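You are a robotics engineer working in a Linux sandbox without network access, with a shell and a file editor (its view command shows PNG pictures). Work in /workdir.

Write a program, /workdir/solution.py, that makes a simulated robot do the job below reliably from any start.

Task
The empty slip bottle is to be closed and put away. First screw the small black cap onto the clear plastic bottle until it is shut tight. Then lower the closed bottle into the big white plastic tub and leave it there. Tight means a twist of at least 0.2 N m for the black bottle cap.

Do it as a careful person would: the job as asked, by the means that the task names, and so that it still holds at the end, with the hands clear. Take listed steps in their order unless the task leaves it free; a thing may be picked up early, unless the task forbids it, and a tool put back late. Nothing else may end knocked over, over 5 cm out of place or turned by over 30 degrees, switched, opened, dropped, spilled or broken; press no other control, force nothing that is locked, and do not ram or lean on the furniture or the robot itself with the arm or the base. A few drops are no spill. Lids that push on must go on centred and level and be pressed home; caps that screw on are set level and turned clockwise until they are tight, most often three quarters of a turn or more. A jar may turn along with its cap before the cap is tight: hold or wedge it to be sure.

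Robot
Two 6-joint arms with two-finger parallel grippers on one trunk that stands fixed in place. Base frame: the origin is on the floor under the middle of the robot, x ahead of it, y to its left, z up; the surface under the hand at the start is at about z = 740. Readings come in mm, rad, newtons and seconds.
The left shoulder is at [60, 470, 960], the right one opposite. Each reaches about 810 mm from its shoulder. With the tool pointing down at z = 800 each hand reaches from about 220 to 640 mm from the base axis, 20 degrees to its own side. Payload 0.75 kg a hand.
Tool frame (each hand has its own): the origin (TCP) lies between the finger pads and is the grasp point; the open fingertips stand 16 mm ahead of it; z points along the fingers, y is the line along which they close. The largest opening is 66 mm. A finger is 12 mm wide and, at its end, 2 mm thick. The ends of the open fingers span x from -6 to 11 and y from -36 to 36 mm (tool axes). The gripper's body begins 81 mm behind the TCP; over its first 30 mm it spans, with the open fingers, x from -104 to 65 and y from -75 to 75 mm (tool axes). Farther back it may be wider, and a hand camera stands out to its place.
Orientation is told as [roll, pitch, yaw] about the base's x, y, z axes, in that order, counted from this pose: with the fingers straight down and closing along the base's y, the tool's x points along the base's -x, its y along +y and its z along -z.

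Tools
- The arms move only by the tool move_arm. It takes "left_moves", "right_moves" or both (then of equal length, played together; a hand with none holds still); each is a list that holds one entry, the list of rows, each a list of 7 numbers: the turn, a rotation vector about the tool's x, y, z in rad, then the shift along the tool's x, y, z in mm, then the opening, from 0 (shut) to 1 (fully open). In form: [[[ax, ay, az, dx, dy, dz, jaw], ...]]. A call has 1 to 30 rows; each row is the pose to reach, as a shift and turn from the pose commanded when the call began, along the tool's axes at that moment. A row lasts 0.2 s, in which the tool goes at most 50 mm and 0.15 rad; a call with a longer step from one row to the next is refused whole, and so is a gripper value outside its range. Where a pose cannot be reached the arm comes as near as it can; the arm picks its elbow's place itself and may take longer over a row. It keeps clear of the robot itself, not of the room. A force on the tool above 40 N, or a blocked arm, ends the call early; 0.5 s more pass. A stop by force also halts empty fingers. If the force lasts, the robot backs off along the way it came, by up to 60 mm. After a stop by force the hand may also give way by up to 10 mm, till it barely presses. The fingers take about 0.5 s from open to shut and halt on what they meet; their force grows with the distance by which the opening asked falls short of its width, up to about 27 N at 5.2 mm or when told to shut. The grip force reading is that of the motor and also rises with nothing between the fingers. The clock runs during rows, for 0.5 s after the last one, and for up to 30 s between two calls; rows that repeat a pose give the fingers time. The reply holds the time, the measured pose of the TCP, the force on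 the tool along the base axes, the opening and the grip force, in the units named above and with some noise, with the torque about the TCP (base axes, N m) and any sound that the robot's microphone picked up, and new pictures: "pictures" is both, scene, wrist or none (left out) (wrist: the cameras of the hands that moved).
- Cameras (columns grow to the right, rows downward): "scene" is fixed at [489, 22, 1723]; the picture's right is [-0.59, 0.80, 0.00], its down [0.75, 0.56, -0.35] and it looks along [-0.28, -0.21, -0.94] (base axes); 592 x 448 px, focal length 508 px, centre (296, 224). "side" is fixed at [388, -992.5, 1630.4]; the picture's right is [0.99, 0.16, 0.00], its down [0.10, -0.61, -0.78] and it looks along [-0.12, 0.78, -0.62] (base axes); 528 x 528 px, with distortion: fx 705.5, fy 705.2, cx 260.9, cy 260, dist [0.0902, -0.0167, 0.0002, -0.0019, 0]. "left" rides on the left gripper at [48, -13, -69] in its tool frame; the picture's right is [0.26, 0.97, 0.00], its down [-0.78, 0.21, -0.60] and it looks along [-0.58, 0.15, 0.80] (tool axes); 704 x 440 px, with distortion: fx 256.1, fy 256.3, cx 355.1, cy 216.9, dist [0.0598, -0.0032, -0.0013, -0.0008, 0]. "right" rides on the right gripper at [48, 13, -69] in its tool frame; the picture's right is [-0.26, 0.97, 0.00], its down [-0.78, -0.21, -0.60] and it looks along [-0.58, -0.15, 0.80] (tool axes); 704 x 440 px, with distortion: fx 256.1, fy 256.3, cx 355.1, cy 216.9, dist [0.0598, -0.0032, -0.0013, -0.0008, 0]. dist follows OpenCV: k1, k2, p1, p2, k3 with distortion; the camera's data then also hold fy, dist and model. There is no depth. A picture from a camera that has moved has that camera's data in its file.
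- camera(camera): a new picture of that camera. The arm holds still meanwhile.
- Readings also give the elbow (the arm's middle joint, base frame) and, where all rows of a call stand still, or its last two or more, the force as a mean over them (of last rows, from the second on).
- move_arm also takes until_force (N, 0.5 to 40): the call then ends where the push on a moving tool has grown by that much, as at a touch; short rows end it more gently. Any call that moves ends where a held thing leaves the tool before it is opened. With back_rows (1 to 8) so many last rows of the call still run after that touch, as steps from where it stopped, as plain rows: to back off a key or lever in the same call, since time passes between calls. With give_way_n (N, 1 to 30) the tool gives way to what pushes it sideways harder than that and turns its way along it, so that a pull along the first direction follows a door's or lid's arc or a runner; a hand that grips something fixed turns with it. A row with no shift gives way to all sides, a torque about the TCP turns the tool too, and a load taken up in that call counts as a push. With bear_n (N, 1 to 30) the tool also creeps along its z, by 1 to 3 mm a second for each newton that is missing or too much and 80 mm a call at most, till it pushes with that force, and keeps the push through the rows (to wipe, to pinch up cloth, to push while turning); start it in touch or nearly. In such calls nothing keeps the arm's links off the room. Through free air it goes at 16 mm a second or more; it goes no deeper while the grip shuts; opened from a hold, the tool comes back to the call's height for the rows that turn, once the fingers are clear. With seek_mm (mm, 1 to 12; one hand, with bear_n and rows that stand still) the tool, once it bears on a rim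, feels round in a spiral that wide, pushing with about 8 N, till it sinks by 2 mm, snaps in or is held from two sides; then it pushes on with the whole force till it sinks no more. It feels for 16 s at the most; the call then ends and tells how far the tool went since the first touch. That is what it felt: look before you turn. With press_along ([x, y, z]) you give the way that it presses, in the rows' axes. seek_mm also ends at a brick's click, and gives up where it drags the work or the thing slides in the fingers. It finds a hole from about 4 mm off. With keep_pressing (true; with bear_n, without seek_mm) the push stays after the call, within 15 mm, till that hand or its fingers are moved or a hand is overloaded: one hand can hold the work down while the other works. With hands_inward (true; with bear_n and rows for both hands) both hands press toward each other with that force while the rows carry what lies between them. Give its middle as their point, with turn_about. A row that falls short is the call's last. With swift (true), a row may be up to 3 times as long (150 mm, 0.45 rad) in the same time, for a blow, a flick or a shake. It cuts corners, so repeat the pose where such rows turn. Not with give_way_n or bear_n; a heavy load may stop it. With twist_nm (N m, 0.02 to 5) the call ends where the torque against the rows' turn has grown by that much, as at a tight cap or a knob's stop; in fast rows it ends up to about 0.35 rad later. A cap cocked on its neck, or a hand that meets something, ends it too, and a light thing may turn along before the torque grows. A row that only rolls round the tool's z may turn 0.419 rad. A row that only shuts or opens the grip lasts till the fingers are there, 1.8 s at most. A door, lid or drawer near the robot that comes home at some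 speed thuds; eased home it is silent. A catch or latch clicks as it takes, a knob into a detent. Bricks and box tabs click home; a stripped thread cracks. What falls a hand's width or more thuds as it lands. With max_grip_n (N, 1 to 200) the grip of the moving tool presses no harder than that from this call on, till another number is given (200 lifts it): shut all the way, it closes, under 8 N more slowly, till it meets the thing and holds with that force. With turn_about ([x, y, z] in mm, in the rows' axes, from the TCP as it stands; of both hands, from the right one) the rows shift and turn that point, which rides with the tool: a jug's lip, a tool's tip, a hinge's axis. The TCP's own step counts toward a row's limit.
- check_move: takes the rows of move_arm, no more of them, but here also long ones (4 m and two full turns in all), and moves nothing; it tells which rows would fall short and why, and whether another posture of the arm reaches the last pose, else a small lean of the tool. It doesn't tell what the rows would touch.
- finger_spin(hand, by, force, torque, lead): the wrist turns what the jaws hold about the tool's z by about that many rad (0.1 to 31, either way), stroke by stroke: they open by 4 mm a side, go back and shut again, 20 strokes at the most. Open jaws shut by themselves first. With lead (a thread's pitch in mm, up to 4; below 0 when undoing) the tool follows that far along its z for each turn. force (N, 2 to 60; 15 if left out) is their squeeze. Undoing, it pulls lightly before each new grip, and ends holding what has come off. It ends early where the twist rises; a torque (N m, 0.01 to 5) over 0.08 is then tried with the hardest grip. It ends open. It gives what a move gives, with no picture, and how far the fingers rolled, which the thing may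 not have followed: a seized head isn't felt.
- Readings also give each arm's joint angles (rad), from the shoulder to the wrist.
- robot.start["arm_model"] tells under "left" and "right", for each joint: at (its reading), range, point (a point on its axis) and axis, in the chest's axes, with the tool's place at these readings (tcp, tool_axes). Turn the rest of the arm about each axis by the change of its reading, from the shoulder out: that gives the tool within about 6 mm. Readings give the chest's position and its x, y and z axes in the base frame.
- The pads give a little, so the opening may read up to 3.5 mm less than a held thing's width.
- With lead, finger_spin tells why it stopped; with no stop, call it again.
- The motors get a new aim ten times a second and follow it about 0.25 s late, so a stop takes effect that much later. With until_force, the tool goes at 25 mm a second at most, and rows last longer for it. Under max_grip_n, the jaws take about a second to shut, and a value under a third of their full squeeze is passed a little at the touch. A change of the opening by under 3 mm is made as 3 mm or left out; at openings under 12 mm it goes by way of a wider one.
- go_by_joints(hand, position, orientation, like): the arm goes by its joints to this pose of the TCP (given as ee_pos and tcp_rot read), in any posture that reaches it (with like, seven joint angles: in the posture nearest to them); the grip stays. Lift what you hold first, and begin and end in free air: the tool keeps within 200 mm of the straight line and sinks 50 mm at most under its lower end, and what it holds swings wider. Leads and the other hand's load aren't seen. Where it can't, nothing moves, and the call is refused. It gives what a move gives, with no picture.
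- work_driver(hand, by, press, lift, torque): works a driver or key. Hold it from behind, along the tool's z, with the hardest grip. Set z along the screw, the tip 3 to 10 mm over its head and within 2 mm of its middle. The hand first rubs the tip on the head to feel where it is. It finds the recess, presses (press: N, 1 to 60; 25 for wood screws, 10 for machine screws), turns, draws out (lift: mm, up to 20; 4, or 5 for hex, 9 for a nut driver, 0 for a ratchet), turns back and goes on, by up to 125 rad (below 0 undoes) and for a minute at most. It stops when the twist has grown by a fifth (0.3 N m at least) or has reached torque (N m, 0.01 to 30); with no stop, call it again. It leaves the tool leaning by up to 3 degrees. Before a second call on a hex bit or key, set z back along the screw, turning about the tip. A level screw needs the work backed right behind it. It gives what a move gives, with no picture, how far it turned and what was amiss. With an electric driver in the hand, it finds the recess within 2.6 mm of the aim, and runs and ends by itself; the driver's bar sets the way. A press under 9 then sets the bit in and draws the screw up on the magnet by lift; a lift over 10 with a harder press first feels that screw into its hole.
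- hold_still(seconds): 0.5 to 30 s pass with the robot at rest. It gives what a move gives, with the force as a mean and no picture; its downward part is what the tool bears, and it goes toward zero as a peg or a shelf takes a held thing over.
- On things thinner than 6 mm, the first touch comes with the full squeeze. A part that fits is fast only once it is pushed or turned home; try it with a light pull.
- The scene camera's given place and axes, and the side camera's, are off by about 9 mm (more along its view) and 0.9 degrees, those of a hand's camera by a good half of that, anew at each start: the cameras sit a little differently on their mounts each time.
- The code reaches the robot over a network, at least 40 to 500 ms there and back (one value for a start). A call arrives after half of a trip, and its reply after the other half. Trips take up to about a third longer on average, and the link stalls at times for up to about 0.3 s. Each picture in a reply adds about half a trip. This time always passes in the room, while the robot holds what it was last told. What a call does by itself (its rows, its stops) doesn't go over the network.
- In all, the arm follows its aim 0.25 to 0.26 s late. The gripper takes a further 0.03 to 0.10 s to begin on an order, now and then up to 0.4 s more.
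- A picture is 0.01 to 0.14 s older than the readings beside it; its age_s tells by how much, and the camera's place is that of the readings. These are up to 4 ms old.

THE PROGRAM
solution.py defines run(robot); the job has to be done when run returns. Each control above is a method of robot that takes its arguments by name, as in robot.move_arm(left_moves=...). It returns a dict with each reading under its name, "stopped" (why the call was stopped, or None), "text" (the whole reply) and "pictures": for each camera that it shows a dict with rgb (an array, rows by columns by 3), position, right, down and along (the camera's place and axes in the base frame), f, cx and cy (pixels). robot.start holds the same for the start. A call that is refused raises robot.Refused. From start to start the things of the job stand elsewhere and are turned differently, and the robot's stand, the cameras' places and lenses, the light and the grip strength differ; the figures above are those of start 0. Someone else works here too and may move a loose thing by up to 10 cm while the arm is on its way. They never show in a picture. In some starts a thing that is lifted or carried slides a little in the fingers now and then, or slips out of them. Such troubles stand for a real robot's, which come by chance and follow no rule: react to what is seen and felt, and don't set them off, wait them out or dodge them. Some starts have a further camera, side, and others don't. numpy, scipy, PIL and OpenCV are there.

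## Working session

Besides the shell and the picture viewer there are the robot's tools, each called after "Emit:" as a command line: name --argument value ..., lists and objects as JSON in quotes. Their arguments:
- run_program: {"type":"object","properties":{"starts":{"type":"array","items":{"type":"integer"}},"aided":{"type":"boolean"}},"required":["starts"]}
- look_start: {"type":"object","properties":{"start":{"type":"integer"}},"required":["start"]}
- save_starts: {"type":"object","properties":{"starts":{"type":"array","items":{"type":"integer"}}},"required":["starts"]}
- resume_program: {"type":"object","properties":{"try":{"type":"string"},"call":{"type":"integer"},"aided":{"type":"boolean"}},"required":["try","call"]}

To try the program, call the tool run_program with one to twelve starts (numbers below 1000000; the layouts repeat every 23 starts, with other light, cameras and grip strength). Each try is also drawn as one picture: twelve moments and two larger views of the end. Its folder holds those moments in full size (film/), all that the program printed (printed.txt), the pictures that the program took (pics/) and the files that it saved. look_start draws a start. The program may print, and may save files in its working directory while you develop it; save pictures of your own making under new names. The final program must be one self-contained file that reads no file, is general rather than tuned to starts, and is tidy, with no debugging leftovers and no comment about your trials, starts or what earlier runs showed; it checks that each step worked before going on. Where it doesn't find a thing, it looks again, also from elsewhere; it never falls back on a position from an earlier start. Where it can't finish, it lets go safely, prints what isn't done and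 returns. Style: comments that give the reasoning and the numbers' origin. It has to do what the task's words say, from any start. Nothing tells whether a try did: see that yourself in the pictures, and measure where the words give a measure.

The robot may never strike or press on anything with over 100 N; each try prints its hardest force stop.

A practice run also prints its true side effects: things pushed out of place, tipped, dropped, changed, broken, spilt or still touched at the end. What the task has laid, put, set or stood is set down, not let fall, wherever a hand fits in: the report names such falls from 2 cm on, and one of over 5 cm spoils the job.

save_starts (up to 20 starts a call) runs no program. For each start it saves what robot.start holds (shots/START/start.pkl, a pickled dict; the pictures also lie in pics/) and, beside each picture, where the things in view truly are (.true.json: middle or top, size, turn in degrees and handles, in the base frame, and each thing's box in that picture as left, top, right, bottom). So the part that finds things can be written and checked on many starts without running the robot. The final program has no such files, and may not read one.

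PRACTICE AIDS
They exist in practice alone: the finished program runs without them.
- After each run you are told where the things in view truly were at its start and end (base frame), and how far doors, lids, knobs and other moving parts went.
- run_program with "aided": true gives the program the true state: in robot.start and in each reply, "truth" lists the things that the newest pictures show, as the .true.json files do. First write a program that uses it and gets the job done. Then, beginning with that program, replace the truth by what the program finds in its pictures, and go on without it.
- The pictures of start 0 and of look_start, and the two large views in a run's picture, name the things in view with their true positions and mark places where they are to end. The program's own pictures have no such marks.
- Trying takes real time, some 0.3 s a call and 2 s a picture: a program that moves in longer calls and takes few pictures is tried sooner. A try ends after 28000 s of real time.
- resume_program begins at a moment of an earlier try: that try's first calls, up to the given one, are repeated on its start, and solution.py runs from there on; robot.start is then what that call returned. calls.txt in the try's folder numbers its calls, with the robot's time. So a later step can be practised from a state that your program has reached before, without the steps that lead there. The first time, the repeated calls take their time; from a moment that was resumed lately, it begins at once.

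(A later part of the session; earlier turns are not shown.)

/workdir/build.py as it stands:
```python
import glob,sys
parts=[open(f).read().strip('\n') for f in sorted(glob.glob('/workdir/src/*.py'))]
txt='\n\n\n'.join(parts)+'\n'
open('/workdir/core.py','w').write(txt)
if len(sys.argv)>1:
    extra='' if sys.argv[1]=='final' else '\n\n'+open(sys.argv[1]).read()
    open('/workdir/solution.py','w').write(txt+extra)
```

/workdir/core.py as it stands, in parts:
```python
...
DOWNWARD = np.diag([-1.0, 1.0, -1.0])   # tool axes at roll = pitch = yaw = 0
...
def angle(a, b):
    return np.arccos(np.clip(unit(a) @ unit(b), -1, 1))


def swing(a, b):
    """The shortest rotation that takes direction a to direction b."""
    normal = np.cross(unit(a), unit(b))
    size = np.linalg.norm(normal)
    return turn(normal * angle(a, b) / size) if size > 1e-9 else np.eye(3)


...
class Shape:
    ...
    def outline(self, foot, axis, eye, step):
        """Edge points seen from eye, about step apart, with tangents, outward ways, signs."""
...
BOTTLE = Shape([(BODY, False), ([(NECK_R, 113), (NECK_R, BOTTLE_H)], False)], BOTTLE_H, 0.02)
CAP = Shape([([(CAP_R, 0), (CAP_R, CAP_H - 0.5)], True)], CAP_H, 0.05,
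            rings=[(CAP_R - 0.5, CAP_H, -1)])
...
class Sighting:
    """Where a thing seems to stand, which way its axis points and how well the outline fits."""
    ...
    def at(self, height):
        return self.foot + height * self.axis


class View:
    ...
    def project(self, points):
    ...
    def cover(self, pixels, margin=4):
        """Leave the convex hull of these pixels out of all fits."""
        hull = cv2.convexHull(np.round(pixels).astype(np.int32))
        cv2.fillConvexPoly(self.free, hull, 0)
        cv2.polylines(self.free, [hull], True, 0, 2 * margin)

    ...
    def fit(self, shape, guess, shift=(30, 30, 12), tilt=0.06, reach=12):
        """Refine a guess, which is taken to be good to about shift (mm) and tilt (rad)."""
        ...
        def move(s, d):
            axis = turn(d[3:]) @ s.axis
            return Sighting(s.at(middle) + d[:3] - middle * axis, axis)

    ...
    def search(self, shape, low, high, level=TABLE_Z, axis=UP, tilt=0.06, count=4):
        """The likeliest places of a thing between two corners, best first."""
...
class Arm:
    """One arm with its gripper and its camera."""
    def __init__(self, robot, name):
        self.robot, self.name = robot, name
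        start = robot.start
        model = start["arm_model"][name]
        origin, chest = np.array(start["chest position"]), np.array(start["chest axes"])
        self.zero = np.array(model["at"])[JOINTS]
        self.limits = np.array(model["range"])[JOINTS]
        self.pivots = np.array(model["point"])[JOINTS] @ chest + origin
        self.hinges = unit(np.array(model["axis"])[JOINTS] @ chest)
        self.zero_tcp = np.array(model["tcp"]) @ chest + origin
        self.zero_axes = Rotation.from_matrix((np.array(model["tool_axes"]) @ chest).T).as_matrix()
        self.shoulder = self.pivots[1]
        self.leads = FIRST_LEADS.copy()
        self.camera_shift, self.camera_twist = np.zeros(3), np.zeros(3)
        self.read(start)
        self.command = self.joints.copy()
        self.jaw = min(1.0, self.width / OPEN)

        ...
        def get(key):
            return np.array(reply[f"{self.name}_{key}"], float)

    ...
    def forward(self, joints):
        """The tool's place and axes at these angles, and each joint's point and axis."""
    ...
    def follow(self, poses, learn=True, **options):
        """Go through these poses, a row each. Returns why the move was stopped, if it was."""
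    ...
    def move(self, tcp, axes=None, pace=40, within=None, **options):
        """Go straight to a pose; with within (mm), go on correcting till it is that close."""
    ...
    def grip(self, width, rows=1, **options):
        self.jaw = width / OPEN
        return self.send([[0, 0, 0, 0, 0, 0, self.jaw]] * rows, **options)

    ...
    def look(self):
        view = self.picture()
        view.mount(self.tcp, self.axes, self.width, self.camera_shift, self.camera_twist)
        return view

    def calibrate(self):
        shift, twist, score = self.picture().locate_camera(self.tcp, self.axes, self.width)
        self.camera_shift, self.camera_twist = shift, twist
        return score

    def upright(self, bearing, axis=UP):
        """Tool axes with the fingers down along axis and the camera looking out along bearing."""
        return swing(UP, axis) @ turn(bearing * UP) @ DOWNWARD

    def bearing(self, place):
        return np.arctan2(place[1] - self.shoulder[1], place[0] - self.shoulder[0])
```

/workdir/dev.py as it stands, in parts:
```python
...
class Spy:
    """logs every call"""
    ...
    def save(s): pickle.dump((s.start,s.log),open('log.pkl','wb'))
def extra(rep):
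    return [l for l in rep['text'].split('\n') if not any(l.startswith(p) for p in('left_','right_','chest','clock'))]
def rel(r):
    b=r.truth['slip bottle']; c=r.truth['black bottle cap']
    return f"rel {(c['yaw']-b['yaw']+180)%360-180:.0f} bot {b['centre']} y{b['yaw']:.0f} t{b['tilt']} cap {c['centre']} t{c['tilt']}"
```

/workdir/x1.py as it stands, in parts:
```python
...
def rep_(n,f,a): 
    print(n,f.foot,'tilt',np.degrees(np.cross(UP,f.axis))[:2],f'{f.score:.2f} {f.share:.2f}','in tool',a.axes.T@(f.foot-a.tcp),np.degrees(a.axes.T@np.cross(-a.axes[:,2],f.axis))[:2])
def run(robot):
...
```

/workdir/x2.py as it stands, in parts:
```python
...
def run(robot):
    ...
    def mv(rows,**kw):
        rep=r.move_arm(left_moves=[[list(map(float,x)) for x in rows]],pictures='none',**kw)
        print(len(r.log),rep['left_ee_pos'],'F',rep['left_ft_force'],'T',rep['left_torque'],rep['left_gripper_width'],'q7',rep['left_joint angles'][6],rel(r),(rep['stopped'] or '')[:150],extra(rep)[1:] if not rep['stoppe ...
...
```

View /workdir/start0/pics/000_side.png

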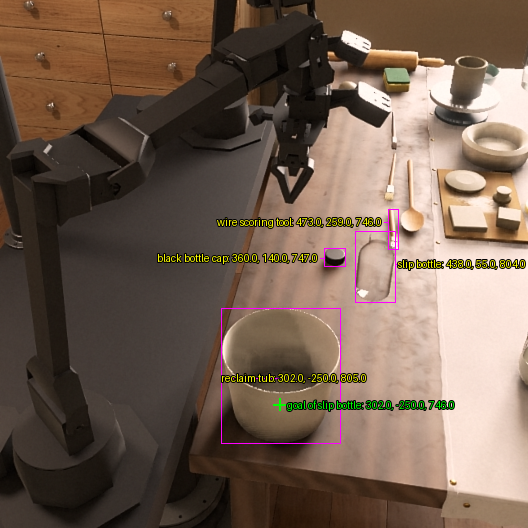

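```bash
cd /workdir && ls runs runs/007* && cat runs/007*/printed.txt | cut -c1-260 && cat runs/005*/calls.txt | tail -8 | cut -c1-200 && cat ls_truth.py && python3 ls_truth.py | head -30
```

```text
runs:
003_start0
004_start4
005_start4
006_start4
007_start4

runs/007_start4:
calls.txt
film
film.png
log.pkl
pics
printed.txt
solution.py
2 [382.9, 28.4, 890.5] F [-12.7, 19.1, -1.1] T [-0.37, -0.13, -0.02] 38.9 q7 2.812 rel 145 bot [384.0, 29.0, 804.0] y-80 t0 cap [384.0, 28.0, 882.0] t1  []
3 [384.4, 26.2, 884.1] F [1.5, -1.0, 10.3] T [0.21, 0.1, -0.01] 38.7 q7 2.813 rel 145 bot [384.0, 29.0, 804.0] y-80 t0 cap [385.0, 26.0, 876.0] t6  []
4 [385.2, 25.8, 877.6] F [11.9, -15.1, 15.5] T [0.32, 0.46, 0.08] 38.7 q7 2.419 rel 130 bot [386.0, 27.0, 805.0] y-87 t2 cap [385.0, 25.0, 869.0] t2  []
5 [385.2, 25.7, 877.4] F [0.7, 0.8, 8.6] T [-0.32, -0.14, 0.06] 38.7 q7 2.021 rel 110 bot [386.0, 26.0, 805.0] y-90 t2 cap [385.0, 25.0, 869.0] t2  []
6 [387.7, 24.8, 876.3] F [12.1, -14.8, 20.5] T [0.49, 0.6, 0.06] 38.9 q7 1.618 rel 92 bot [387.0, 25.0, 804.0] y-95 t0 cap [387.0, 25.0, 868.0] t1  []
7 [387.6, 24.6, 876.1] F [9.2, -11.4, 15.0] T [0.21, 0.21, 0.0] 38.9 q7 1.222 rel 70 bot [387.0, 24.0, 804.0] y-96 t1 cap [387.0, 25.0, 868.0] t1  []
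8 [386.8, 24.0, 875.8] F [9.5, -13.1, 14.5] T [0.28, 0.22, 0.04] 38.9 q7 0.819 rel 47 bot [386.0, 25.0, 805.0] y-96 t1 cap [386.0, 25.0, 868.0] t1  []
9 [386.2, 23.5, 875.4] F [10.3, -14.2, 15.9] T [0.18, 0.55, 0.1] 38.9 q7 0.422 rel 25 bot [386.0, 25.0, 805.0] y-97 t1 cap [385.0, 25.0, 867.0] t1  []
10 [385.0, 23.2, 875.2] F [-0.1, 1.3, 11.3] T [-0.13, 0.05, 0.04] 38.9 q7 0.021 rel 3 bot [386.0, 25.0, 805.0] y-98 t1 cap [385.0, 25.0, 867.0] t1  []
11 [384.5, 22.7, 875.0] F [4.7, -7.0, 16.5] T [0.37, 0.66, 0.08] 38.9 q7 -0.377 rel -19 bot [386.0, 24.0, 805.0] y-99 t1 cap [385.0, 25.0, 867.0] t1  []
12 [385.4, 23.1, 873.9] F [9.7, -12.3, 14.1] T [-0.08, -0.02, 0.05] 38.9 q7 -0.782 rel -42 bot [386.0, 24.0, 804.0] y-99 t1 cap [386.0, 25.0, 866.0] t1  []
13 [385.7, 21.4, 873.4] F [-1.9, 2.5, 20.9] T [-0.04, 0.14, 0.1] 38.9 q7 -0.976 rel -52 bot [387.0, 23.0, 804.0] y-100 t0 cap [387.0, 23.0, 866.0] t0  []
14 [386.6, 20.2, 871.1] F [7.9, -11.6, 27.9] T [0.46, 0.45, 0.11] 39.0 q7 -1.175 rel -64 bot [387.0, 23.0, 804.0] y-100 t1 cap [388.0, 22.0, 866.0] t0  []
15 [386.7, 20.1, 870.9] F [4.3, -5.2, 26.3] T [0.41, 0.48, 0.11] 39.0 q7 -1.375 rel -74 bot [388.0, 22.0, 804.0] y-101 t0 cap [388.0, 22.0, 866.0] t0  []
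16 [387.0, 19.8, 870.6] F [5.5, -6.7, 26.8] T [0.44, 0.43, 0.07] 39.0 q7 -1.578 rel -86 bot [388.0, 22.0, 804.0] y-101 t0 cap [389.0, 21.0, 866.0] t0  []
17 [387.3, 19.6, 870.6] F [4.0, -7.4, 27.5] T [0.44, 0.4, 0.11] 39.0 q7 -1.775 rel -96 bot [389.0, 21.0, 804.0] y-102 t0 cap [389.0, 21.0, 866.0] t0  []
18 [387.7, 19.6, 868.3] F [-7.0, 8.5, 22.8] T [-0.27, -0.08, 0.09] 38.9 q7 -1.976 rel -108 bot [389.0, 21.0, 804.0] y-102 t0 cap [389.0, 21.0, 866.0] t0  []
19 [388.1, 18.9, 868.1] F [-1.3, 1.9, 27.9] T [0.34, 0.36, 0.08] 38.9 q7 -2.175 rel -118 bot [390.0, 20.0, 804.0] y-103 t1 cap [390.0, 20.0, 866.0] t1  []
20 [388.8, 19.2, 866.5] F [5.2, -8.0, 28.7] T [0.42, 0.36, 0.14] 38.7 q7 -2.377 rel -129 bot [390.0, 20.0, 804.0] y-104 t0 cap [390.0, 19.0, 865.0] t0  []
21 [389.1, 18.8, 866.0] F [-10.3, 14.4, 25.6] T [-0.15, -0.02, 0.1] 38.7 q7 -2.578 rel -140 bot [390.0, 19.0, 804.0] y-104 t0 cap [391.0, 19.0, 865.0] t0  []
22 [389.3, 18.8, 865.5] F [-7.4, 11.6, 27.1] T [0.36, 0.36, 0.09] 38.7 q7 -2.779 rel -151 bot [390.0, 19.0, 804.0] y-105 t0 cap [391.0, 19.0, 865.0] t0  []
41 46.0 s move_arm
42 46.9 s move_arm
43 48.2 s move_arm
44 49.2 s move_arm
45 50.2 s move_arm
46 50.5 s camera
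47 51.8 s move_arm
48 52.1 s camera
import json,glob,pickle,os
for s in range(40):
    d=pickle.load(open(f'shots/{s}/start.pkl','rb'))
    T={}
    for f in glob.glob(f'shots/{s}/pics/*.true.json'):
        for t in json.load(open(f))['things']:
            T[t['name']]=t
    print(s, list(d['pictures']), 'L',d['left_ee_pos'],'R',d['right_ee_pos'], 'chest',d['chest position'], 'scene',d['pictures']['scene']['position'], d['pictures']['scene']['f'])
    for n,t in T.items(): print('    ',n,t['centre'],t['size'],t['yaw'],t['tilt'],t['foot_top_z'])
0 ['scene', 'right', 'left', 'side'] L [280.6, 74.0, 1091.4] R [306.4, -178.1, 1119.1] chest [-0.1, 0.2, 959.8] scene [ 489.   22. 1723.] 507.9
     slip bottle [438.0, 55.0, 804.0] [66.0, 66.0, 130.0] 14.0 0 [739.0, 869.0]
     reclaim tub [302.0, -250.0, 805.0] [176.0, 172.0, 130.0] -82.0 0 [739.0, 870.0]
     black bottle cap [360.0, 140.0, 747.0] [40.0, 40.0, 16.0] -90.0 0 [739.0, 755.0]
     wire scoring tool [473.0, 259.0, 746.0] [142.0, 14.0, 12.0] -86.0 9 [738.0, 753.0]
1 ['scene', 'right', 'left', 'side'] L [333.8, 118.8, 1056.1] R [319.2, -154.3, 1055.5] chest [-0.1, 0.0, 960.1] scene [  16.7  -61.2 1727.6] 615.4
     slip bottle [284.0, 92.0, 804.0] [66.0, 66.0, 130.0] 25.0 0 [739.0, 869.0]
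     reclaim tub [326.0, -181.0, 805.0] [176.0, 172.0, 130.0] -173.0 0 [739.0, 870.0]
     black bottle cap [360.0, 140.0, 747.0] [40.0, 40.0, 16.0] -90.0 0 [739.0, 755.0]
     wire scoring tool [473.0, 259.0, 746.0] [142.0, 14.0, 12.0] -86.0 9 [738.0, 753.0]
     wooden spoon [512.0, 400.0, 747.0] [299.0, 48.0, 16.0] -89.0 0 [739.0, 755.0]
2 ['scene', 'right', 'left', 'side'] L [339.4, 244.9, 1088.7] R [284.2, -59.8, 1092.9] chest [0.3, 0.0, 959.9] scene [ 538.6   13.6 1717.4] 615.4
     slip bottle [494.0, 180.0, 804.0] [66.0, 66.0, 130.0] -21.0 0 [739.0, 869.0]
     reclaim tub [394.0, -125.0, 805.0] [176.0, 172.0, 130.0] 177.0 0 [739.0, 870.0]
     black bottle cap [360.0, 190.0, 747.0] [40.0, 40.0, 16.0] -90.0 0 [739.0, 755.0]
     wire scoring tool [473.0, 309.0, 746.0] [142.0, 14.0, 12.0] -86.0 9 [738.0, 753.0]
     wooden spoon [512.0, 450.0, 747.0] [299.0, 48.0, 16.0] -89.0 0 [739.0, 755.0]
     slip brush [468.0, 520.0, 746.0] [200.0, 18.0, 12.0] -93.0 2 [737.0, 755.0]
3 ['scene', 'right', 'left', 'side'] L [276.3, 89.7, 1081.9] R [310.7, -170.5, 1107.2] chest [-0.1, 0.1, 959.8] scene [ 516.9   43.  2118.4] 615.4
     slip bottle [443.0, -17.0, 804.0] [66.0, 66.0, 130.0] -27.0 0 [739.0, 869.0]
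     reclaim tub [407.0, -242.0, 805.0] [176.0, 172.0, 130.0] 6.0 0 [739.0, 870.0]
     black bottle cap [360.0, 140.0, 747.0] [40.0, 40.0, 16.0] -90.0 0 [739.0, 755.0]
     wire scoring tool [473.0, 259.0, 746.0] [142.0, 14.0, 12.0] -86.0 9 [738.0, 753.0]
4 ['scene', 'right', 'left', 'side'] L [333.3, 121.6, 1056.2] R [303.5, -182.8, 1111.9] chest [-0.0, 0.0, 960.0] scene [ 392.3   28.3 1770.3] 615.4
     slip bottle [384.0, 29.0, 804.0] [66.0, 66.0, 130.0] -80.0 0 [739.0, 869.0]
     reclaim tub [405.0, -182.0, 805.0] [176.0, 172.0, 130.0] 145.0 0 [739.0, 870.0]
     black bottle cap [360.0, 140.0, 747.0] [40.0, 40.0, 16.0] -90.0 0 [739.0, 755.0]
     wire scoring tool [473.0, 259.0, 746.0] [142.0, 14.0, 12.0] -86.0 9 [738.0, 753.0]
     wooden spoon [512.0, 400.0, 747.0] [299.0, 48.0, 16.0] -89.0 0 [739.0, 755.0]
5 ['scene', 'right', 'left', 'side'] L [396.4, 470.9, 1072.6] R [383.1, -375.7, 1077.6] chest [-0.1, 0.2, 959.9] scene [ 391.7 -221.6 1884.1] 615.4Traceback (most recent call last):
  File "/workdir/ls_truth.py", line 9, in <module>
    for n,t in T.items(): print('    ',n,t['centre'],t['size'],t['yaw'],t['tilt'],t['foot_top_z'])
                          ~~~~~^^^^^^^^^^^^^^^^^^^^^^^^^^^^^^^^^^^^^^^^^^^^^^^^^^^^^^^^^^^^^^^^^^^
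BrokenPipeError: [Errno 32] Broken pipe
```

```bash
cd /workdir && cat runs/007*/calls.txt | tail -26 | cut -c1-100; cat > x3.py <<'E'
import sys; sys.path.insert(0,'/workdir')
from dev import *
def run(robot):
    r=Spy(robot,0)
    def show(rep):
        print(len(r.log),rep['clock'],rep['left_ee_pos'],'F',rep['left_ft_force'],'T',rep['left_torque'],rep['left_gripper_width'],'q7',rep['left_joint angles'][6],rel(r),(rep['stopped'] or '')[:300],extra(rep)); return rep
    r.camera(camera='left')
    for i in range(5):
        show(r.finger_spin(hand='left',by=2.0,force=15,torque=0.3,lead=4))
        r.camera(camera='left'); print(rel(r))
    r.save()
E
python3 build.py x3.py
```

```text
45 50.2 s move_arm
46 50.5 s camera
47 51.8 s move_arm
48 52.1 s camera
49 54.6 s move_arm
50 57.4 s move_arm
51 59.4 s move_arm
52 61.1 s move_arm
53 62.7 s move_arm
54 64.3 s move_arm
55 65.8 s move_arm
56 67.4 s move_arm
57 69.0 s move_arm
58 70.7 s move_arm
59 72.3 s move_arm
60 73.8 s move_arm
61 75.4 s move_arm
62 77.0 s move_arm
63 78.5 s move_arm
64 80.1 s move_arm
65 81.7 s move_arm
66 83.2 s move_arm
67 84.8 s move_arm
68 86.3 s move_arm
69 87.9 s move_arm
70 88.1 s camera
```

Emit:
resume_program --try "007_start4" --call 59 --aided true

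```text
start 4: the program ran to its end; ended at 116 s after 11 calls; force stops 0; side effects: none; picture: runs/008_start4/film.png
truly, at the start (base frame, mm): slip bottle middle [384.0, 29.0, 804.0], turned -80.0 degrees; reclaim tub middle [405.0, -182.0, 805.0], turned 145.0 degrees; black bottle cap middle [360.0, 140.0, 747.0], turned -90.0 degrees; wire scoring tool middle [473.0, 259.0, 746.0], turned -86.0 degrees; wooden spoon middle [512.0, 400.0, 747.0], turned -89.0 degrees
truly, at the end (base frame, mm): slip bottle middle [386.0, 24.0, 804.0], turned -100.0 degrees; reclaim tub middle [405.0, -182.0, 805.0], turned 145.0 degrees; black bottle cap middle [386.0, 24.0, 865.0], turned 109.0 degrees; wire scoring tool middle [473.0, 259.0, 746.0], turned -86.0 degrees; slip jar middle [729.0, -117.0, 806.0], turned -92.0 degrees; wooden spoon middle [512.0, 400.0, 747.0], turned -89.0 degrees
2 102.8 [383.2, 23.3, 913.6] F [-6.6, 10.5, -3.2] T [-0.44, -0.18, 0.02] 65.9 q7 -3.06 rel -151 bot [386.0, 24.0, 804.0] y-100 t0 cap [386.0, 24.0, 865.0] t0 the force on the tool changed by as much as was asked; the commanded pose is now the measured one ['stopped: the force on the tool changed by as much as was asked; the commanded pose is now the measured one', 'fingers rolled: 1.92', 'strokes: 2']
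rel -151 bot [386.0, 24.0, 804.0] y-100 t0 cap [386.0, 24.0, 865.0] t0
4 107.6 [383.2, 23.1, 915.9] F [-9.5, 15.0, -4.2] T [-0.31, -0.09, -0.02] 0.0 q7 -3.06 rel -151 bot [386.0, 24.0, 804.0] y-100 t0 cap [386.0, 24.0, 865.0] t0 the jaws are shut, and hold nothing ['fingers rolled: 0.0', 'strokes: 0', 'stopped: the jaws are shut, and hold nothing']
rel -151 bot [386.0, 24.0, 804.0] y-100 t0 cap [386.0, 24.0, 865.0] t0
6 110.2 [383.2, 22.8, 916.2] F [-8.3, 11.3, -2.3] T [-0.23, -0.06, -0.02] 0.0 q7 -3.06 rel -151 bot [386.0, 24.0, 804.0] y-100 t0 cap [386.0, 24.0, 865.0] t0 the jaws are shut, and hold nothing ['fingers rolled: 0.0', 'strokes: 0', 'stopped: the jaws are shut, and hold nothing']
rel -151 bot [386.0, 24.0, 804.0] y-100 t0 cap [386.0, 24.0, 865.0] t0
8 113.0 [383.2, 22.6, 916.4] F [-5.7, 8.5, -2.0] T [-0.21, -0.03, -0.02] 0.0 q7 -3.06 rel -151 bot [386.0, 24.0, 804.0] y-100 t0 cap [386.0, 24.0, 865.0] t0 the jaws are shut, and hold nothing ['fingers rolled: 0.0', 'strokes: 0', 'stopped: the jaws are shut, and hold nothing']
rel -151 bot [386.0, 24.0, 804.0] y-100 t0 cap [386.0, 24.0, 865.0] t0
10 115.7 [383.3, 22.4, 916.4] F [-5.2, 6.5, -1.6] T [-0.17, -0.09, -0.02] 0.0 q7 -3.06 rel -151 bot [386.0, 24.0, 804.0] y-100 t0 cap [386.0, 24.0, 865.0] t0 the jaws are shut, and hold nothing ['fingers rolled: 0.0', 'strokes: 0', 'stopped: the jaws are shut, and hold nothing']
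rel -151 bot [386.0, 24.0, 804.0] y-100 t0 cap [386.0, 24.0, 865.0] t0
```

```bash
cd /workdir && cat > lay.py <<'E'
import json,glob,pickle,numpy as np
def truth(s):
    T={}
    for f in glob.glob(f'shots/{s}/pics/*.true.json'):
        for t in json.load(open(f))['things']: T[t['name']]=np.array(t['centre'])
    if s%23==5: T.setdefault('black bottle cap',np.array([310,90,747.]))
    return T
if __name__=='__main__':
  for s in range(40):
    T=truth(s); d=pickle.load(open(f'shots/{s}/start.pkl','rb'))
    b,c,t=[T[k][:2] for k in('slip bottle','black bottle cap','reclaim tub')]
    n=np.linalg.norm; L=np.array([60,470]);R=np.array([60,-470])
    print(f"{s:2d} bot {b} L{n(b-L):.0f} R{n(b-R):.0f} cap {c} L{n(c-L):.0f} R{n(c-R):.0f} tub {t} L{n(t-L):.0f} R{n(t-R):.0f}  b-c {n(b-c):.0f} b-t {n(b-t):.0f} c-t {n(c-t):.0f} side {'side' in d['pictures']} wire {T.get('wire scoring tool',[0,0])[:2]}")
E
python3 lay.py; python3 -c "
import pickle;d=pickle.load(open('/workdir/shots/0/start.pkl','rb'));print(d['arm_model']['left']);print(d['text'])"
```

```text
 0 bot [438.  55.] L561 R647 cap [360. 140.] L446 R680 tub [ 302. -250.] L760 R327  b-c 115 b-t 334 c-t 394 side True wire [473. 259.]
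 1 bot [284.  92.] L439 R605 cap [360. 140.] L446 R680 tub [ 326. -181.] L703 R393  b-c 90 b-t 276 c-t 323 side True wire [473. 259.]
 2 bot [494. 180.] L522 R782 cap [360. 190.] L410 R725 tub [ 394. -125.] L682 R480  b-c 134 b-t 321 c-t 317 side True wire [473. 309.]
 3 bot [443. -17.] L620 R593 cap [360. 140.] L446 R680 tub [ 407. -242.] L792 R415  b-c 178 b-t 228 c-t 385 side True wire [473. 259.]
 4 bot [384.  29.] L547 R595 cap [360. 140.] L446 R680 tub [ 405. -182.] L738 R449  b-c 114 b-t 212 c-t 325 side True wire [473. 259.]
 5 bot [258. -48.] L555 R466 cap [310.  90.] L455 R613 tub [ 291. -311.] L814 R280  b-c 147 b-t 265 c-t 401 side True wire [423. 209.]
 6 bot [354. -43.] L591 R518 cap [360. 140.] L446 R680 tub [ 531. -218.] L834 R534  b-c 183 b-t 249 c-t 397 side True wire [473. 259.]
 7 bot [350. -14.] L564 R540 cap [360.  90.] L484 R635 tub [ 523. -326.] L921 R485  b-c 104 b-t 357 c-t 447 side True wire [473. 209.]
 8 bot [391. -11.] L584 R566 cap [410.  90.] L517 R660 tub [ 410. -251.] L801 R413  b-c 103 b-t 241 c-t 341 side True wire [523. 209.]
 9 bot [285.  96.] L436 R609 cap [360. 140.] L446 R680 tub [ 414. -137.] L703 R486  b-c 87 b-t 266 c-t 282 side True wire [473. 259.]
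10 bot [484.  96.] L565 R707 cap [360. 190.] L410 R725 tub [ 491. -126.] L736 R551  b-c 156 b-t 222 c-t 342 side True wire [473. 309.]
11 bot [288.   7.] L516 R529 cap [360. 140.] L446 R680 tub [ 453. -212.] L787 R470  b-c 151 b-t 274 c-t 364 side True wire [473. 259.]
12 bot [498. -19.] L656 R629 cap [410. 140.] L481 R703 tub [ 463. -208.] L789 R481  b-c 182 b-t 192 c-t 352 side True wire [523. 259.]
13 bot [400. 170.] L453 R725 cap [310. 190.] L375 R706 tub [276. -25.] L540 R495  b-c 92 b-t 231 c-t 218 side True wire [423. 309.]
14 bot [266. 109.] L416 R615 cap [310. 190.] L375 R706 tub [ 419. -183.] L745 R460  b-c 92 b-t 330 c-t 389 side True wire [423. 309.]
15 bot [414. -69.] L645 R535 cap [410.  90.] L517 R660 tub [ 362. -314.] L840 R340  b-c 159 b-t 250 c-t 407 side True wire [523. 209.]
16 bot [352. -24.] L574 R533 cap [360. 140.] L446 R680 tub [ 524. -160.] L782 R558  b-c 164 b-t 219 c-t 342 side True wire [473. 259.]
17 bot [425. -44.] L630 R561 cap [310.  90.] L455 R613 tub [ 486. -288.] L870 R463  b-c 177 b-t 252 c-t 417 side True wire [423. 209.]
18 bot [304.  11.] L520 R539 cap [360. 140.] L446 R680 tub [ 320. -218.] L735 R362  b-c 141 b-t 230 c-t 360 side True wire [473. 259.]
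19 bot [494. 100.] L570 R716 cap [360. 190.] L410 R725 tub [ 303. -110.] L629 R434  b-c 161 b-t 284 c-t 305 side True wire [0, 0]
20 bot [321.  29.] L512 R563 cap [360. 140.] L446 R680 tub [ 370. -149.] L692 R446  b-c 118 b-t 185 c-t 289 side True wire [473. 259.]
21 bot [440. 135.] L507 R714 cap [310. 190.] L375 R706 tub [ 448. -145.] L727 R506  b-c 141 b-t 280 c-t 362 side True wire [423. 309.]
22 bot [265.  40.] L476 R550 cap [360. 140.] L446 R680 tub [ 444. -191.] L764 R475  b-c 138 b-t 292 c-t 341 side True wire [473. 259.]
23 bot [438.  55.] L561 R647 cap [360. 140.] L446 R680 tub [ 302. -250.] L760 R327  b-c 115 b-t 334 c-t 394 side True wire [473. 259.]
24 bot [284.  92.] L439 R605 cap [360. 140.] L446 R680 tub [ 326. -181.] L703 R393  b-c 90 b-t 276 c-t 323 side True wire [473. 259.]
25 bot [494. 180.] L522 R782 cap [360. 190.] L410 R725 tub [ 394. -125.] L682 R480  b-c 134 b-t 321 c-t 317 side True wire [473. 309.]
26 bot [443. -17.] L620 R593 cap [360. 140.] L446 R680 tub [ 407. -242.] L792 R415  b-c 178 b-t 228 c-t 385 side True wire [473. 259.]
27 bot [384.  29.] L547 R595 cap [360. 140.] L446 R680 tub [ 405. -182.] L738 R449  b-c 114 b-t 212 c-t 325 side True wire [473. 259.]
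28 bot [258. -48.] L555 R466 cap [310.  90.] L455 R613 tub [ 291. -311.] L814 R280  b-c 147 b-t 265 c-t 401 side True wire [423. 209.]
29 bot [354. -43.] L591 R518 cap [360. 140.] L446 R680 tub [ 531. -218.] L834 R534  b-c 183 b-t 249 c-t 397 side True wire [473. 259.]
30 bot [350. -14.] L564 R540 cap [360.  90.] L484 R635 tub [ 522. -326.] L920 R484  b-c 104 b-t 356 c-t 446 side True wire [473. 209.]
31 bot [391. -11.] L584 R566 cap [410.  90.] L517 R660 tub [ 410. -251.] L801 R413  b-c 103 b-t 241 c-t 341 side True wire [523. 209.]
32 bot [285.  96.] L436 R609 cap [360. 140.] L446 R680 tub [ 414. -137.] L703 R486  b-c 87 b-t 266 c-t 282 side True wire [473. 259.]
33 bot [484.  96.] L565 R707 cap [360. 190.] L410 R725 tub [ 491. -126.] L736 R551  b-c 156 b-t 222 c-t 342 side True wire [0, 0]
34 bot [288.   7.] L516 R529 cap [360. 140.] L446 R680 tub [ 453. -212.] L787 R470  b-c 151 b-t 274 c-t 364 side True wire [473. 259.]
35 bot [498. -19.] L656 R629 cap [410. 140.] L481 R703 tub [ 463. -208.] L789 R481  b-c 182 b-t 192 c-t 352 side True wire [523. 259.]
36 bot [400. 170.] L453 R725 cap [310. 190.] L375 R706 tub [276. -25.] L540 R495  b-c 92 b-t 231 c-t 218 side True wire [423. 309.]
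37 bot [266. 109.] L416 R615 cap [310. 190.] L375 R706 tub [ 419. -183.] L745 R460  b-c 92 b-t 330 c-t 389 side True wire [423. 309.]
38 bot [414. -69.] L645 R535 cap [410.  90.] L517 R660 tub [ 362. -314.] L840 R340  b-c 159 b-t 250 c-t 407 side True wire [523. 209.]
39 bot [352. -24.] L574 R533 cap [360. 140.] L446 R680 tub [ 524. -160.] L782 R558  b-c 164 b-t 219 c-t 342 side True wire [473. 259.]
{'at': [1.06221, 0.37507, 0.0, 0.94754, 0.00087, 1.83329, 1.06064], 'range': [[-3.05433, 3.05433], [-1.81514, 1.22173], [0.0, 0.0], [0.03491, 3.10669], [-3.05433, 3.05433], [-1.8326, 2.19911], [-3.05433, 3.05433]], 'point': [[60.0, 470.0, -48.0], [60.0, 470.0, 0.0], [60.0, 470.0, 0.0], [140.5, 325.6, 257.3], [234.9, 156.3, 306.5], [282.1, 71.6, 331.0], [281.3, 72.9, 226.3]], 'axis': [[0.0, 0.0, -1.0], [0.8734, 0.4869, 0.0], [0.0, 0.0, 0.0], [0.8734, 0.4869, 0.0], [-0.472, 0.8467, -0.2456], [0.8735, 0.4868, -0.0008], [0.0077, -0.0121, 0.9999]], 'slides': [False, False, False, False, False, False, False], 'tcp': [280.6, 74.0, 131.3], 'tool_axes': [[-1.0, 0.001, 0.0069], [0.0011, 0.9999, 0.0121], [-0.0069, 0.0121, -0.9999]]}
clock: 0.0
left_ee_pos: [280.6, 74.0, 1091.4]
left_tcp_rot: [0.012, 0.007, -0.002]
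left_ft_force: [0.7, -0.5, 0.9]
left_torque: [-0.02, -0.03, 0.03]
left_gripper_width: 66.0
left_grip_force: 0.0
left_joint angles: [1.063, 0.375, 0.0, 0.948, 0.0, 1.833, 1.061]
left_elbow: [140.1, 326.0, 1217.1]
right_ee_pos: [306.4, -178.1, 1119.1]
right_tcp_rot: [-0.009, 0.007, 0.0]
right_ft_force: [0.8, 0.9, -0.3]
right_torque: [-0.01, -0.05, -0.01]
right_gripper_width: 66.0
right_grip_force: 0.1
right_joint angles: [0.869, 0.11, 0.0, 1.236, 0.0, 1.806, 0.869]
right_elbow: [119.0, -400.0, 1251.9]
chest position: [-0.1, 0.2, 959.8]
chest axes: [[1.0, 0.0, 0.0], [0.0, 1.0, 0.0], [0.0, 0.0, 1.0]]
```

```bash
cd /workdir && python3 -c "
import pickle
s,log=pickle.load(open('runs/008_start4/log.pkl','rb'))
for t in log[-1][2]['truth']: print(t)
print(log[1][2]['text'])
print(log[1][2].keys())
"; cat runs/008_start4/calls.txt | tail -12
```

```text
{'name': 'slip bottle', 'centre': [386.0, 24.0, 804.0], 'size': [66.0, 66.0, 130.0], 'yaw': -100.0, 'tilt': 0, 'foot_top_z': [739.0, 869.0]}
{'name': 'reclaim tub', 'centre': [405.0, -182.0, 805.0], 'size': [176.0, 172.0, 130.0], 'yaw': 145.0, 'tilt': 0, 'foot_top_z': [739.0, 870.0]}
{'name': 'black bottle cap', 'centre': [386.0, 24.0, 865.0], 'size': [40.0, 40.0, 16.0], 'yaw': 109.0, 'tilt': 0, 'foot_top_z': [857.0, 873.0]}
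{'name': 'wire scoring tool', 'centre': [473.0, 259.0, 746.0], 'size': [142.0, 14.0, 12.0], 'yaw': -86.0, 'tilt': 9, 'foot_top_z': [738.0, 753.0]}
{'name': 'slip jar', 'centre': [729.0, -117.0, 806.0], 'size': [96.0, 96.0, 132.0], 'yaw': -92.0, 'tilt': 0, 'foot_top_z': [740.0, 872.0]}
{'name': 'wooden spoon', 'centre': [512.0, 400.0, 747.0], 'size': [299.0, 48.0, 16.0], 'yaw': -89.0, 'tilt': 0, 'foot_top_z': [739.0, 755.0], 'handles': [[511.0, 459.0, 746.0]]}
clock: 102.8
left_ee_pos: [383.2, 23.3, 913.6]
left_tcp_rot: [-0.007, -0.023, 2.278]
left_ft_force: [-6.6, 10.5, -3.2]
left_torque: [-0.44, -0.18, 0.02]
left_gripper_width: 65.9
left_grip_force: 0.0
left_joint angles: [0.946, 0.796, 0.0, 0.822, -0.005, 1.546, -3.06]
left_elbow: [210.2, 262.0, 1126.9]
right_ee_pos: [275.2, -403.5, 1103.2]
right_tcp_rot: [0.012, -0.006, -0.004]
right_ft_force: [1.6, 0.1, -0.8]
right_torque: [0.0, 0.02, -0.03]
right_gripper_width: 65.9
right_grip_force: 0.0
right_joint angles: [0.291, -0.436, 0.0, 1.854, 0.01, 1.716, 0.295]
right_elbow: [-9.8, -491.0, 1256.8]
chest position: [-0.0, 0.0, 960.0]
chest axes: [[1.0, 0.0, 0.0], [0.0, 1.0, 0.0], [0.0, 0.0, 1.0]]
stopped: the force on the tool changed by as much as was asked; the commanded pose is now the measured one
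fingers rolled: 1.92
strokes: 2
dict_keys(['stopped', 'text', 'clock', 'left_ee_pos', 'left_tcp_rot', 'left_ft_force', 'left_torque', 'left_gripper_width', 'left_grip_force', 'left_joint angles', 'left_elbow', 'right_ee_pos', 'right_tcp_rot', 'right_ft_force', 'right_torque', 'right_gripper_width', 'right_grip_force', 'right_joint angles', 'right_elbow', 'chest position', 'chest axes', 'fingers rolled', 'strokes', 'truth', 'pictures'])
59 72.3 s move_arm
60 72.5 s camera
61 102.8 s finger_spin
62 103.1 s camera
63 107.6 s finger_spin
64 107.8 s camera
65 110.2 s finger_spin
66 110.6 s camera
67 113.0 s finger_spin
68 113.3 s camera
69 115.7 s finger_spin
70 115.9 s camera
```

View /workdir/runs/008_start4/film.png

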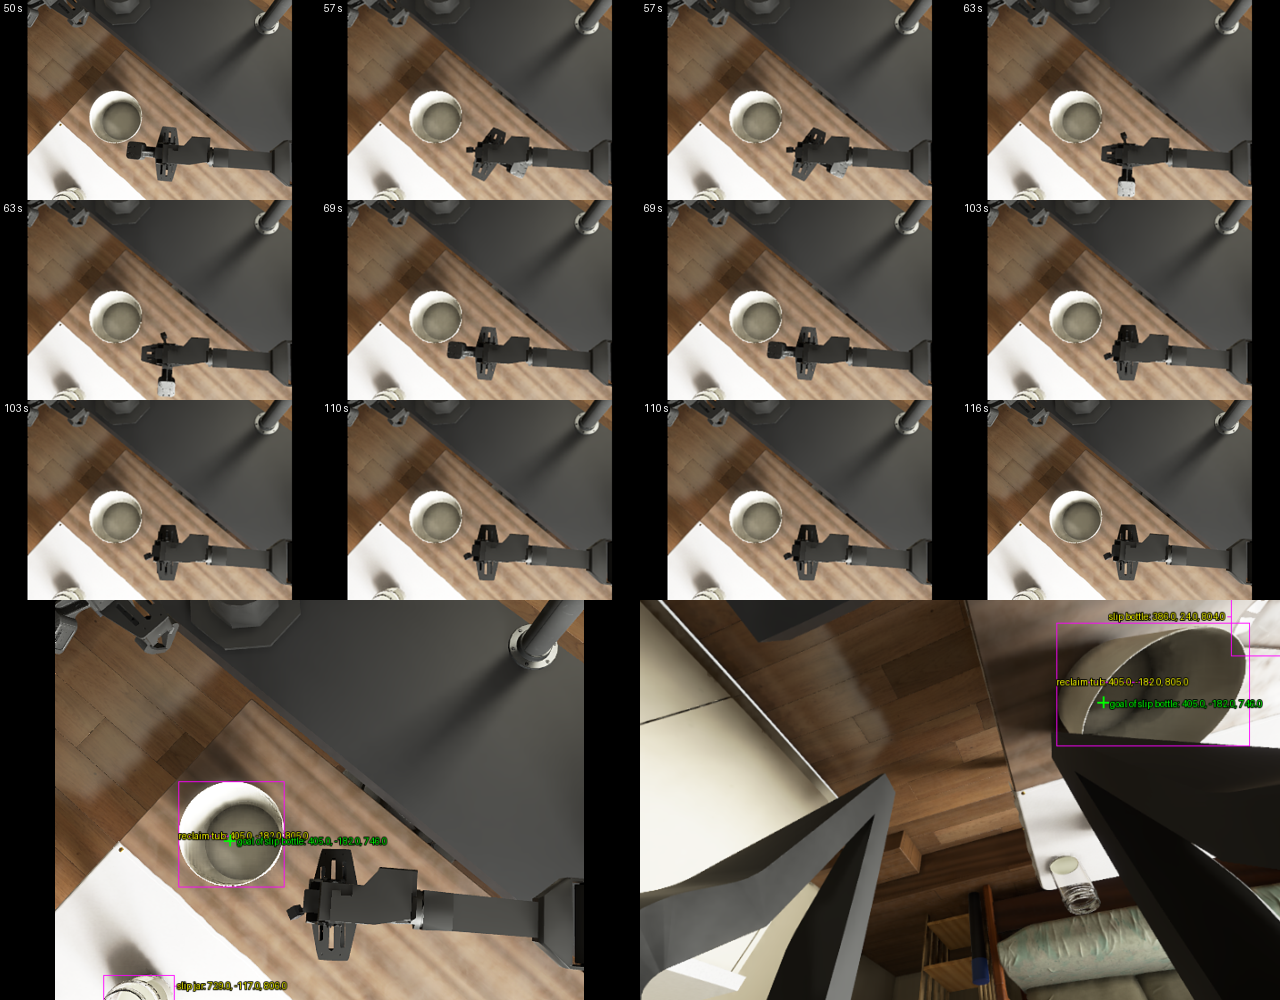

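```bash
cd /workdir
cat > dev.py <<'E'
import pickle, copy, numpy as np
np.set_printoptions(linewidth=200,suppress=True,precision=1)
KEEP=('command','leads','camera_shift','camera_twist','jaw')
class Spy:
    """logs every call"""
    def __init__(s,robot,verbose=True): s._r=robot; s.start=robot.start; s.Refused=robot.Refused; s.log=[]; s.truth={}; s.last=robot.start; s.verbose=verbose; s.see(robot.start); s.arms=[]; s.states=[]; s.base=0
    def see(s,rep):
        for t in rep.get('truth',[]): s.truth[t['name']]=t
    def T(s,n):
        for k,t in s.truth.items():
            if k.endswith(n): return np.array(t['centre'])
    def tt(s):
        return ' '.join(f"{k.split()[-1]}{t['centre']} y{t['yaw']:.0f} t{t['tilt']}" for k,t in s.truth.items() if k in('slip bottle','black bottle cap'))
    def state(s): return {a.name:{k:copy.deepcopy(getattr(a,k)) for k in KEEP} for a in s.arms}
    def restore(s,run,call):
        base,st=pickle.load(open(f'/workdir/runs/{run}/states.pkl','rb')); s.base=call
        for a in s.arms:
            for k,v in st[call-base][a.name].items(): setattr(a,k,v)
    def __getattr__(s,n):
        f=getattr(s._r,n)
        def g(**kw):
            s.states.append(s.state())
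            rep=f(**kw); s.see(rep)
            if 'clock' in rep: s.last=rep
            s.log.append((n,kw,dict(s.last,**rep)))
            if s.verbose and 'clock' in rep:
                h=kw.get('hand') or ('left' if 'left_moves' in kw else 'right')
                o={k:v for k,v in kw.items() if k not in('left_moves','right_moves','pictures','hand')}
                print(f" [{s.base+len(s.log)}] {rep['clock']} {h[0]} {rep[h+'_ee_pos']} F{rep[h+'_ft_force']} Tz{rep[h+'_torque'][2]} w{rep[h+'_gripper_width']} q7 {rep[h+'_joint angles'][6]} {o or ''} {(rep['stopped'] or '')[:90]} {rep.get('sound','')}"+(' '+rel(s) if s.verbose==2 else ''))
            return rep
        return g
    def save(s):
        pickle.dump((s.start,s.log),open('log.pkl','wb')); pickle.dump((s.base,s.states+[s.state()]),open('states.pkl','wb'))
def extra(rep):
    return [l for l in rep['text'].split('\n') if not any(l.startswith(p) for p in('left_','right_','chest','clock'))]
def rel(r):
    if 'slip bottle' not in r.truth or 'black bottle cap' not in r.truth: return ''
    b=r.truth['slip bottle']; c=r.truth['black bottle cap']
    return f"rel {(c['yaw']-b['yaw']+180)%360-180:.0f} bot {b['centre']} y{b['yaw']:.0f} t{b['tilt']} cap {c['centre']} t{c['tilt']}"
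def rep_(n,f,a): 
    UP=np.array([0,0,1.])
    print(n,f.foot,'tilt',np.degrees(np.cross(UP,f.axis))[:2],f'{f.score:.2f} {f.share:.2f}','in tool',a.axes.T@(f.foot-a.tcp),np.degrees(a.axes.T@np.cross(-a.axes[:,2],f.axis))[:2])
def jt(a):
    p,_,piv,h=a.forward(a.joints)
    return np.c_[np.cross(h,p-piv)/1000,h]@np.r_[a.force,a.torque]
E
cat > x4.py <<'E'
import sys; sys.path.insert(0,'/workdir')
from dev import *
def run(robot):
    r=Spy(robot,0)
    try: go(r)
    finally: r.save()
def go(r):
    L=Arm(r,'left'); R=Arm(r,'right'); r.arms=[L,R]
    R.move([280,-400,1100],DOWNWARD)
    cap=r.T('cap'); bot=r.T('slip bottle')
    b=L.bearing(cap)
    L.move([cap[0],cap[1],930],L.upright(b)); print('cal',L.calibrate(),L.camera_shift,np.degrees(L.camera_twist))
    L.move([cap[0],cap[1],830],L.upright(b))
    cap=r.T('cap')
    f=L.look().search(CAP,cap[:2]-45,cap[:2]+45)[0]; rep_('cap',f,L)
    for h in (45,38):
        L.move(f.at(h),L.upright(b,f.axis),pace=20,within=1.5)
        f=L.look().fit(CAP,f,shift=(6,6,6),tilt=.04); rep_('cap',f,L)
    L.move(f.at(19),L.upright(b,f.axis),pace=10,within=1.5)
    L.grip(0,max_grip_n=200)
    f=L.look().fit(CAP,f,shift=(6,6,6),tilt=.04); rep_('cap',f,L)
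    loc=Sighting(L.axes.T@(f.foot-L.tcp),L.axes.T@f.axis)
    L.move(L.tcp+[0,0,170],pace=30)
    bot=r.T('slip bottle'); b=L.bearing(bot)+2.8
    L.move([bot[0],bot[1],930],L.upright(b,f.axis),within=2)
    def both(B):
        v=L.look(); c=v.fit(CAP,Sighting(L.tcp+L.axes@loc.foot,L.axes@loc.axis),shift=(3,3,3),tilt=.03,reach=8); rep_('held',c,L)
        v.cover(v.project(CAP.outline(c.foot,c.axis,v.eye,2)[0]))
        B=v.search(BOTTLE,r.T('slip bottle')[:2]-45,r.T('slip bottle')[:2]+45)[0] if B is None else v.fit(BOTTLE,B,shift=(6,6,6),tilt=.03); rep_('bottle',B,L)
        d=c.foot-B.at(130); print('   gap',d@B.axis,'side',d-B.axis*(d@B.axis),'angle',np.degrees(angle(c.axis,B.axis)),rel(r))
        return c,B
    c,B=both(None); c,B=both(None)
    for gap in (20,10,5):
        ax=swing(-L.axes[:,2],B.axis)@L.axes
        L.move(B.at(130+gap)-ax@L.axes.T@(c.foot-L.tcp),ax,pace=10,within=1.0)
        c,B=both(B)
    r.verbose=2
    top=L.tcp.copy(); ax=L.axes.copy()
    for d in np.arange(2,36,2.):
        L.follow([(top-d*B.axis,ax)]*2,learn=False)
        print('      d',d,'off',(L.command-L.joints)*1e3,'tau',np.round(jt(L),2).tolist())
        if L.force[2]>26: break
    both(B)
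E
python3 build.py x4.py
```

```text
(no output)
```

Emit:
run_program --starts '[18]' --aided true

```text
start 18: the program ran to its end; ended at 59 s after 59 calls; force stops 0; side effects: slip bottle/cap is still touched; picture: runs/009_start18/film.png
truly, at the start (base frame, mm): slip bottle middle [304.0, 11.0, 804.0], turned 85.0 degrees; reclaim tub middle [320.0, -218.0, 805.0], turned -88.0 degrees; black bottle cap middle [360.0, 140.0, 747.0], turned -90.0 degrees; wire scoring tool middle [473.0, 259.0, 746.0], turned -86.0 degrees
truly, at the end (base frame, mm): slip bottle middle [305.0, 7.0, 804.0], turned 85.0 degrees; reclaim tub middle [320.0, -218.0, 805.0], turned -88.0 degrees; black bottle cap middle [305.0, 7.0, 868.0], turned 52.0 degrees; wire scoring tool middle [473.0, 259.0, 746.0], turned -86.0 degrees; wooden spoon middle [512.0, 400.0, 747.0], turned -89.0 degrees; slip jar middle [729.0, -117.0, 806.0], turned -92.0 degrees

 [50] 51.1 l [309.5, 19.4, 876.7] F[13.3, -22.2, -0.7] Tz0.0 w37.8 q7 2.796    rel -34 bot [305.0, 10.0, 806.0] y85 t2 cap [304.0, 12.0, 870.0] t2
      d 18.0 off [  3.  -27.7  12.9  -3.6 -10.4   2.1] tau [-0.45, -1.35, -6.58, -0.14, -4.72, -0.02]
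 [51] 52.1 l [309.6, 19.0, 876.4] F[1.4, -2.4, 12.1] Tz-0.01 w37.8 q7 2.796    rel -34 bot [305.0, 10.0, 805.0] y85 t2 cap [304.0, 12.0, 869.0] t2
      d 20.0 off [ 1.8 24.8 11.9 -1.1 -8.1  0.3] tau [-0.02, -5.9, -3.61, -0.16, 0.11, -0.02]
 [52] 53.1 l [309.8, 17.3, 876.1] F[5.2, -9.0, 14.7] Tz-0.01 w37.8 q7 2.796    rel -34 bot [305.0, 9.0, 805.0] y85 t1 cap [304.0, 10.0, 869.0] t2
      d 22.0 off [ 1.1 25.6 16.5 -2.6 -6.6 -0.1] tau [-0.1, -7.88, -6.47, -0.1, -1.38, -0.03]
 [53] 54.1 l [310.0, 16.5, 875.6] F[8.5, -14.9, 17.7] Tz-0.02 w37.8 q7 2.796    rel -33 bot [305.0, 8.0, 805.0] y85 t1 cap [304.0, 9.0, 869.0] t1
      d 24.0 off [ 0.7 28.1 17.4 -2.4 -4.6 -0.7] tau [-0.11, -10.03, -9.24, -0.15, -2.74, -0.04]
 [54] 55.1 l [310.3, 15.7, 875.2] F[6.2, -12.3, 18.3] Tz-0.01 w37.8 q7 2.796    rel -33 bot [305.0, 8.0, 804.0] y85 t0 cap [305.0, 8.0, 868.0] t1
      d 26.0 off [ 0.9 30.9 17.9 -3.5 -2.  -0.4] tau [0.27, -10.18, -8.6, 0.05, -2.19, -0.03]
 [55] 56.1 l [310.4, 15.5, 875.1] F[8.9, -14.4, 20.7] Tz-0.02 w37.8 q7 2.796    rel -33 bot [305.0, 8.0, 804.0] y85 t0 cap [305.0, 8.0, 868.0] t1
      d 28.0 off [ 0.9 34.3 18.4 -3.6 -2.7 -0.4] tau [-0.42, -11.62, -10.1, -0.21, -2.75, -0.04]
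 [56] 57.1 l [310.6, 15.1, 875.1] F[7.8, -14.2, 21.1] Tz-0.01 w37.8 q7 2.796    rel -33 bot [305.0, 8.0, 804.0] y85 t0 cap [305.0, 8.0, 868.0] t0
      d 30.0 off [ 1.  37.7 19.2 -3.9 -2.7  1.7] tau [0.02, -11.76, -10.02, -0.03, -2.6, -0.03]
 [57] 58.1 l [310.6, 15.0, 875.0] F[7.9, -14.1, 23.0] Tz-0.06 w37.8 q7 2.796    rel -33 bot [305.0, 8.0, 804.0] y85 t0 cap [305.0, 8.0, 868.0] t0
      d 32.0 off [ 0.6 42.  18.1 -3.4 -2.5  0.9] tau [-0.0, -12.81, -10.64, -0.05, -2.67, -0.08]
 [58] 59.0 l [310.9, 14.6, 875.0] F[6.8, -15.0, 25.0] Tz0.04 w37.8 q7 2.796    rel -33 bot [305.0, 7.0, 804.0] y85 t0 cap [305.0, 7.0, 868.0] t0
      d 34.0 off [-4.2 44.3 20.9 -4.4 -4.7  1.7] tau [0.63, -13.9, -11.32, 0.27, -2.75, 0.02]
held [308.6  16.2 855. ] tilt [ 1.4 -7. ] 0.64 0.80 in tool [-1.6  2.5 20. ] [5.9 0.6]
bottle [309.7  22.6 735.6] tilt [ 3.1 -0.5] 0.87 0.51 in tool [ -5.6   3.  139.5] [-0.3 -1.9]
   gap -10.434813218150556 side [-0.1 -0.  -0. ] angle 6.69585412796792 rel -33 bot [305.0, 7.0, 804.0] y85 t0 cap [305.0, 7.0, 868.0] t0
```

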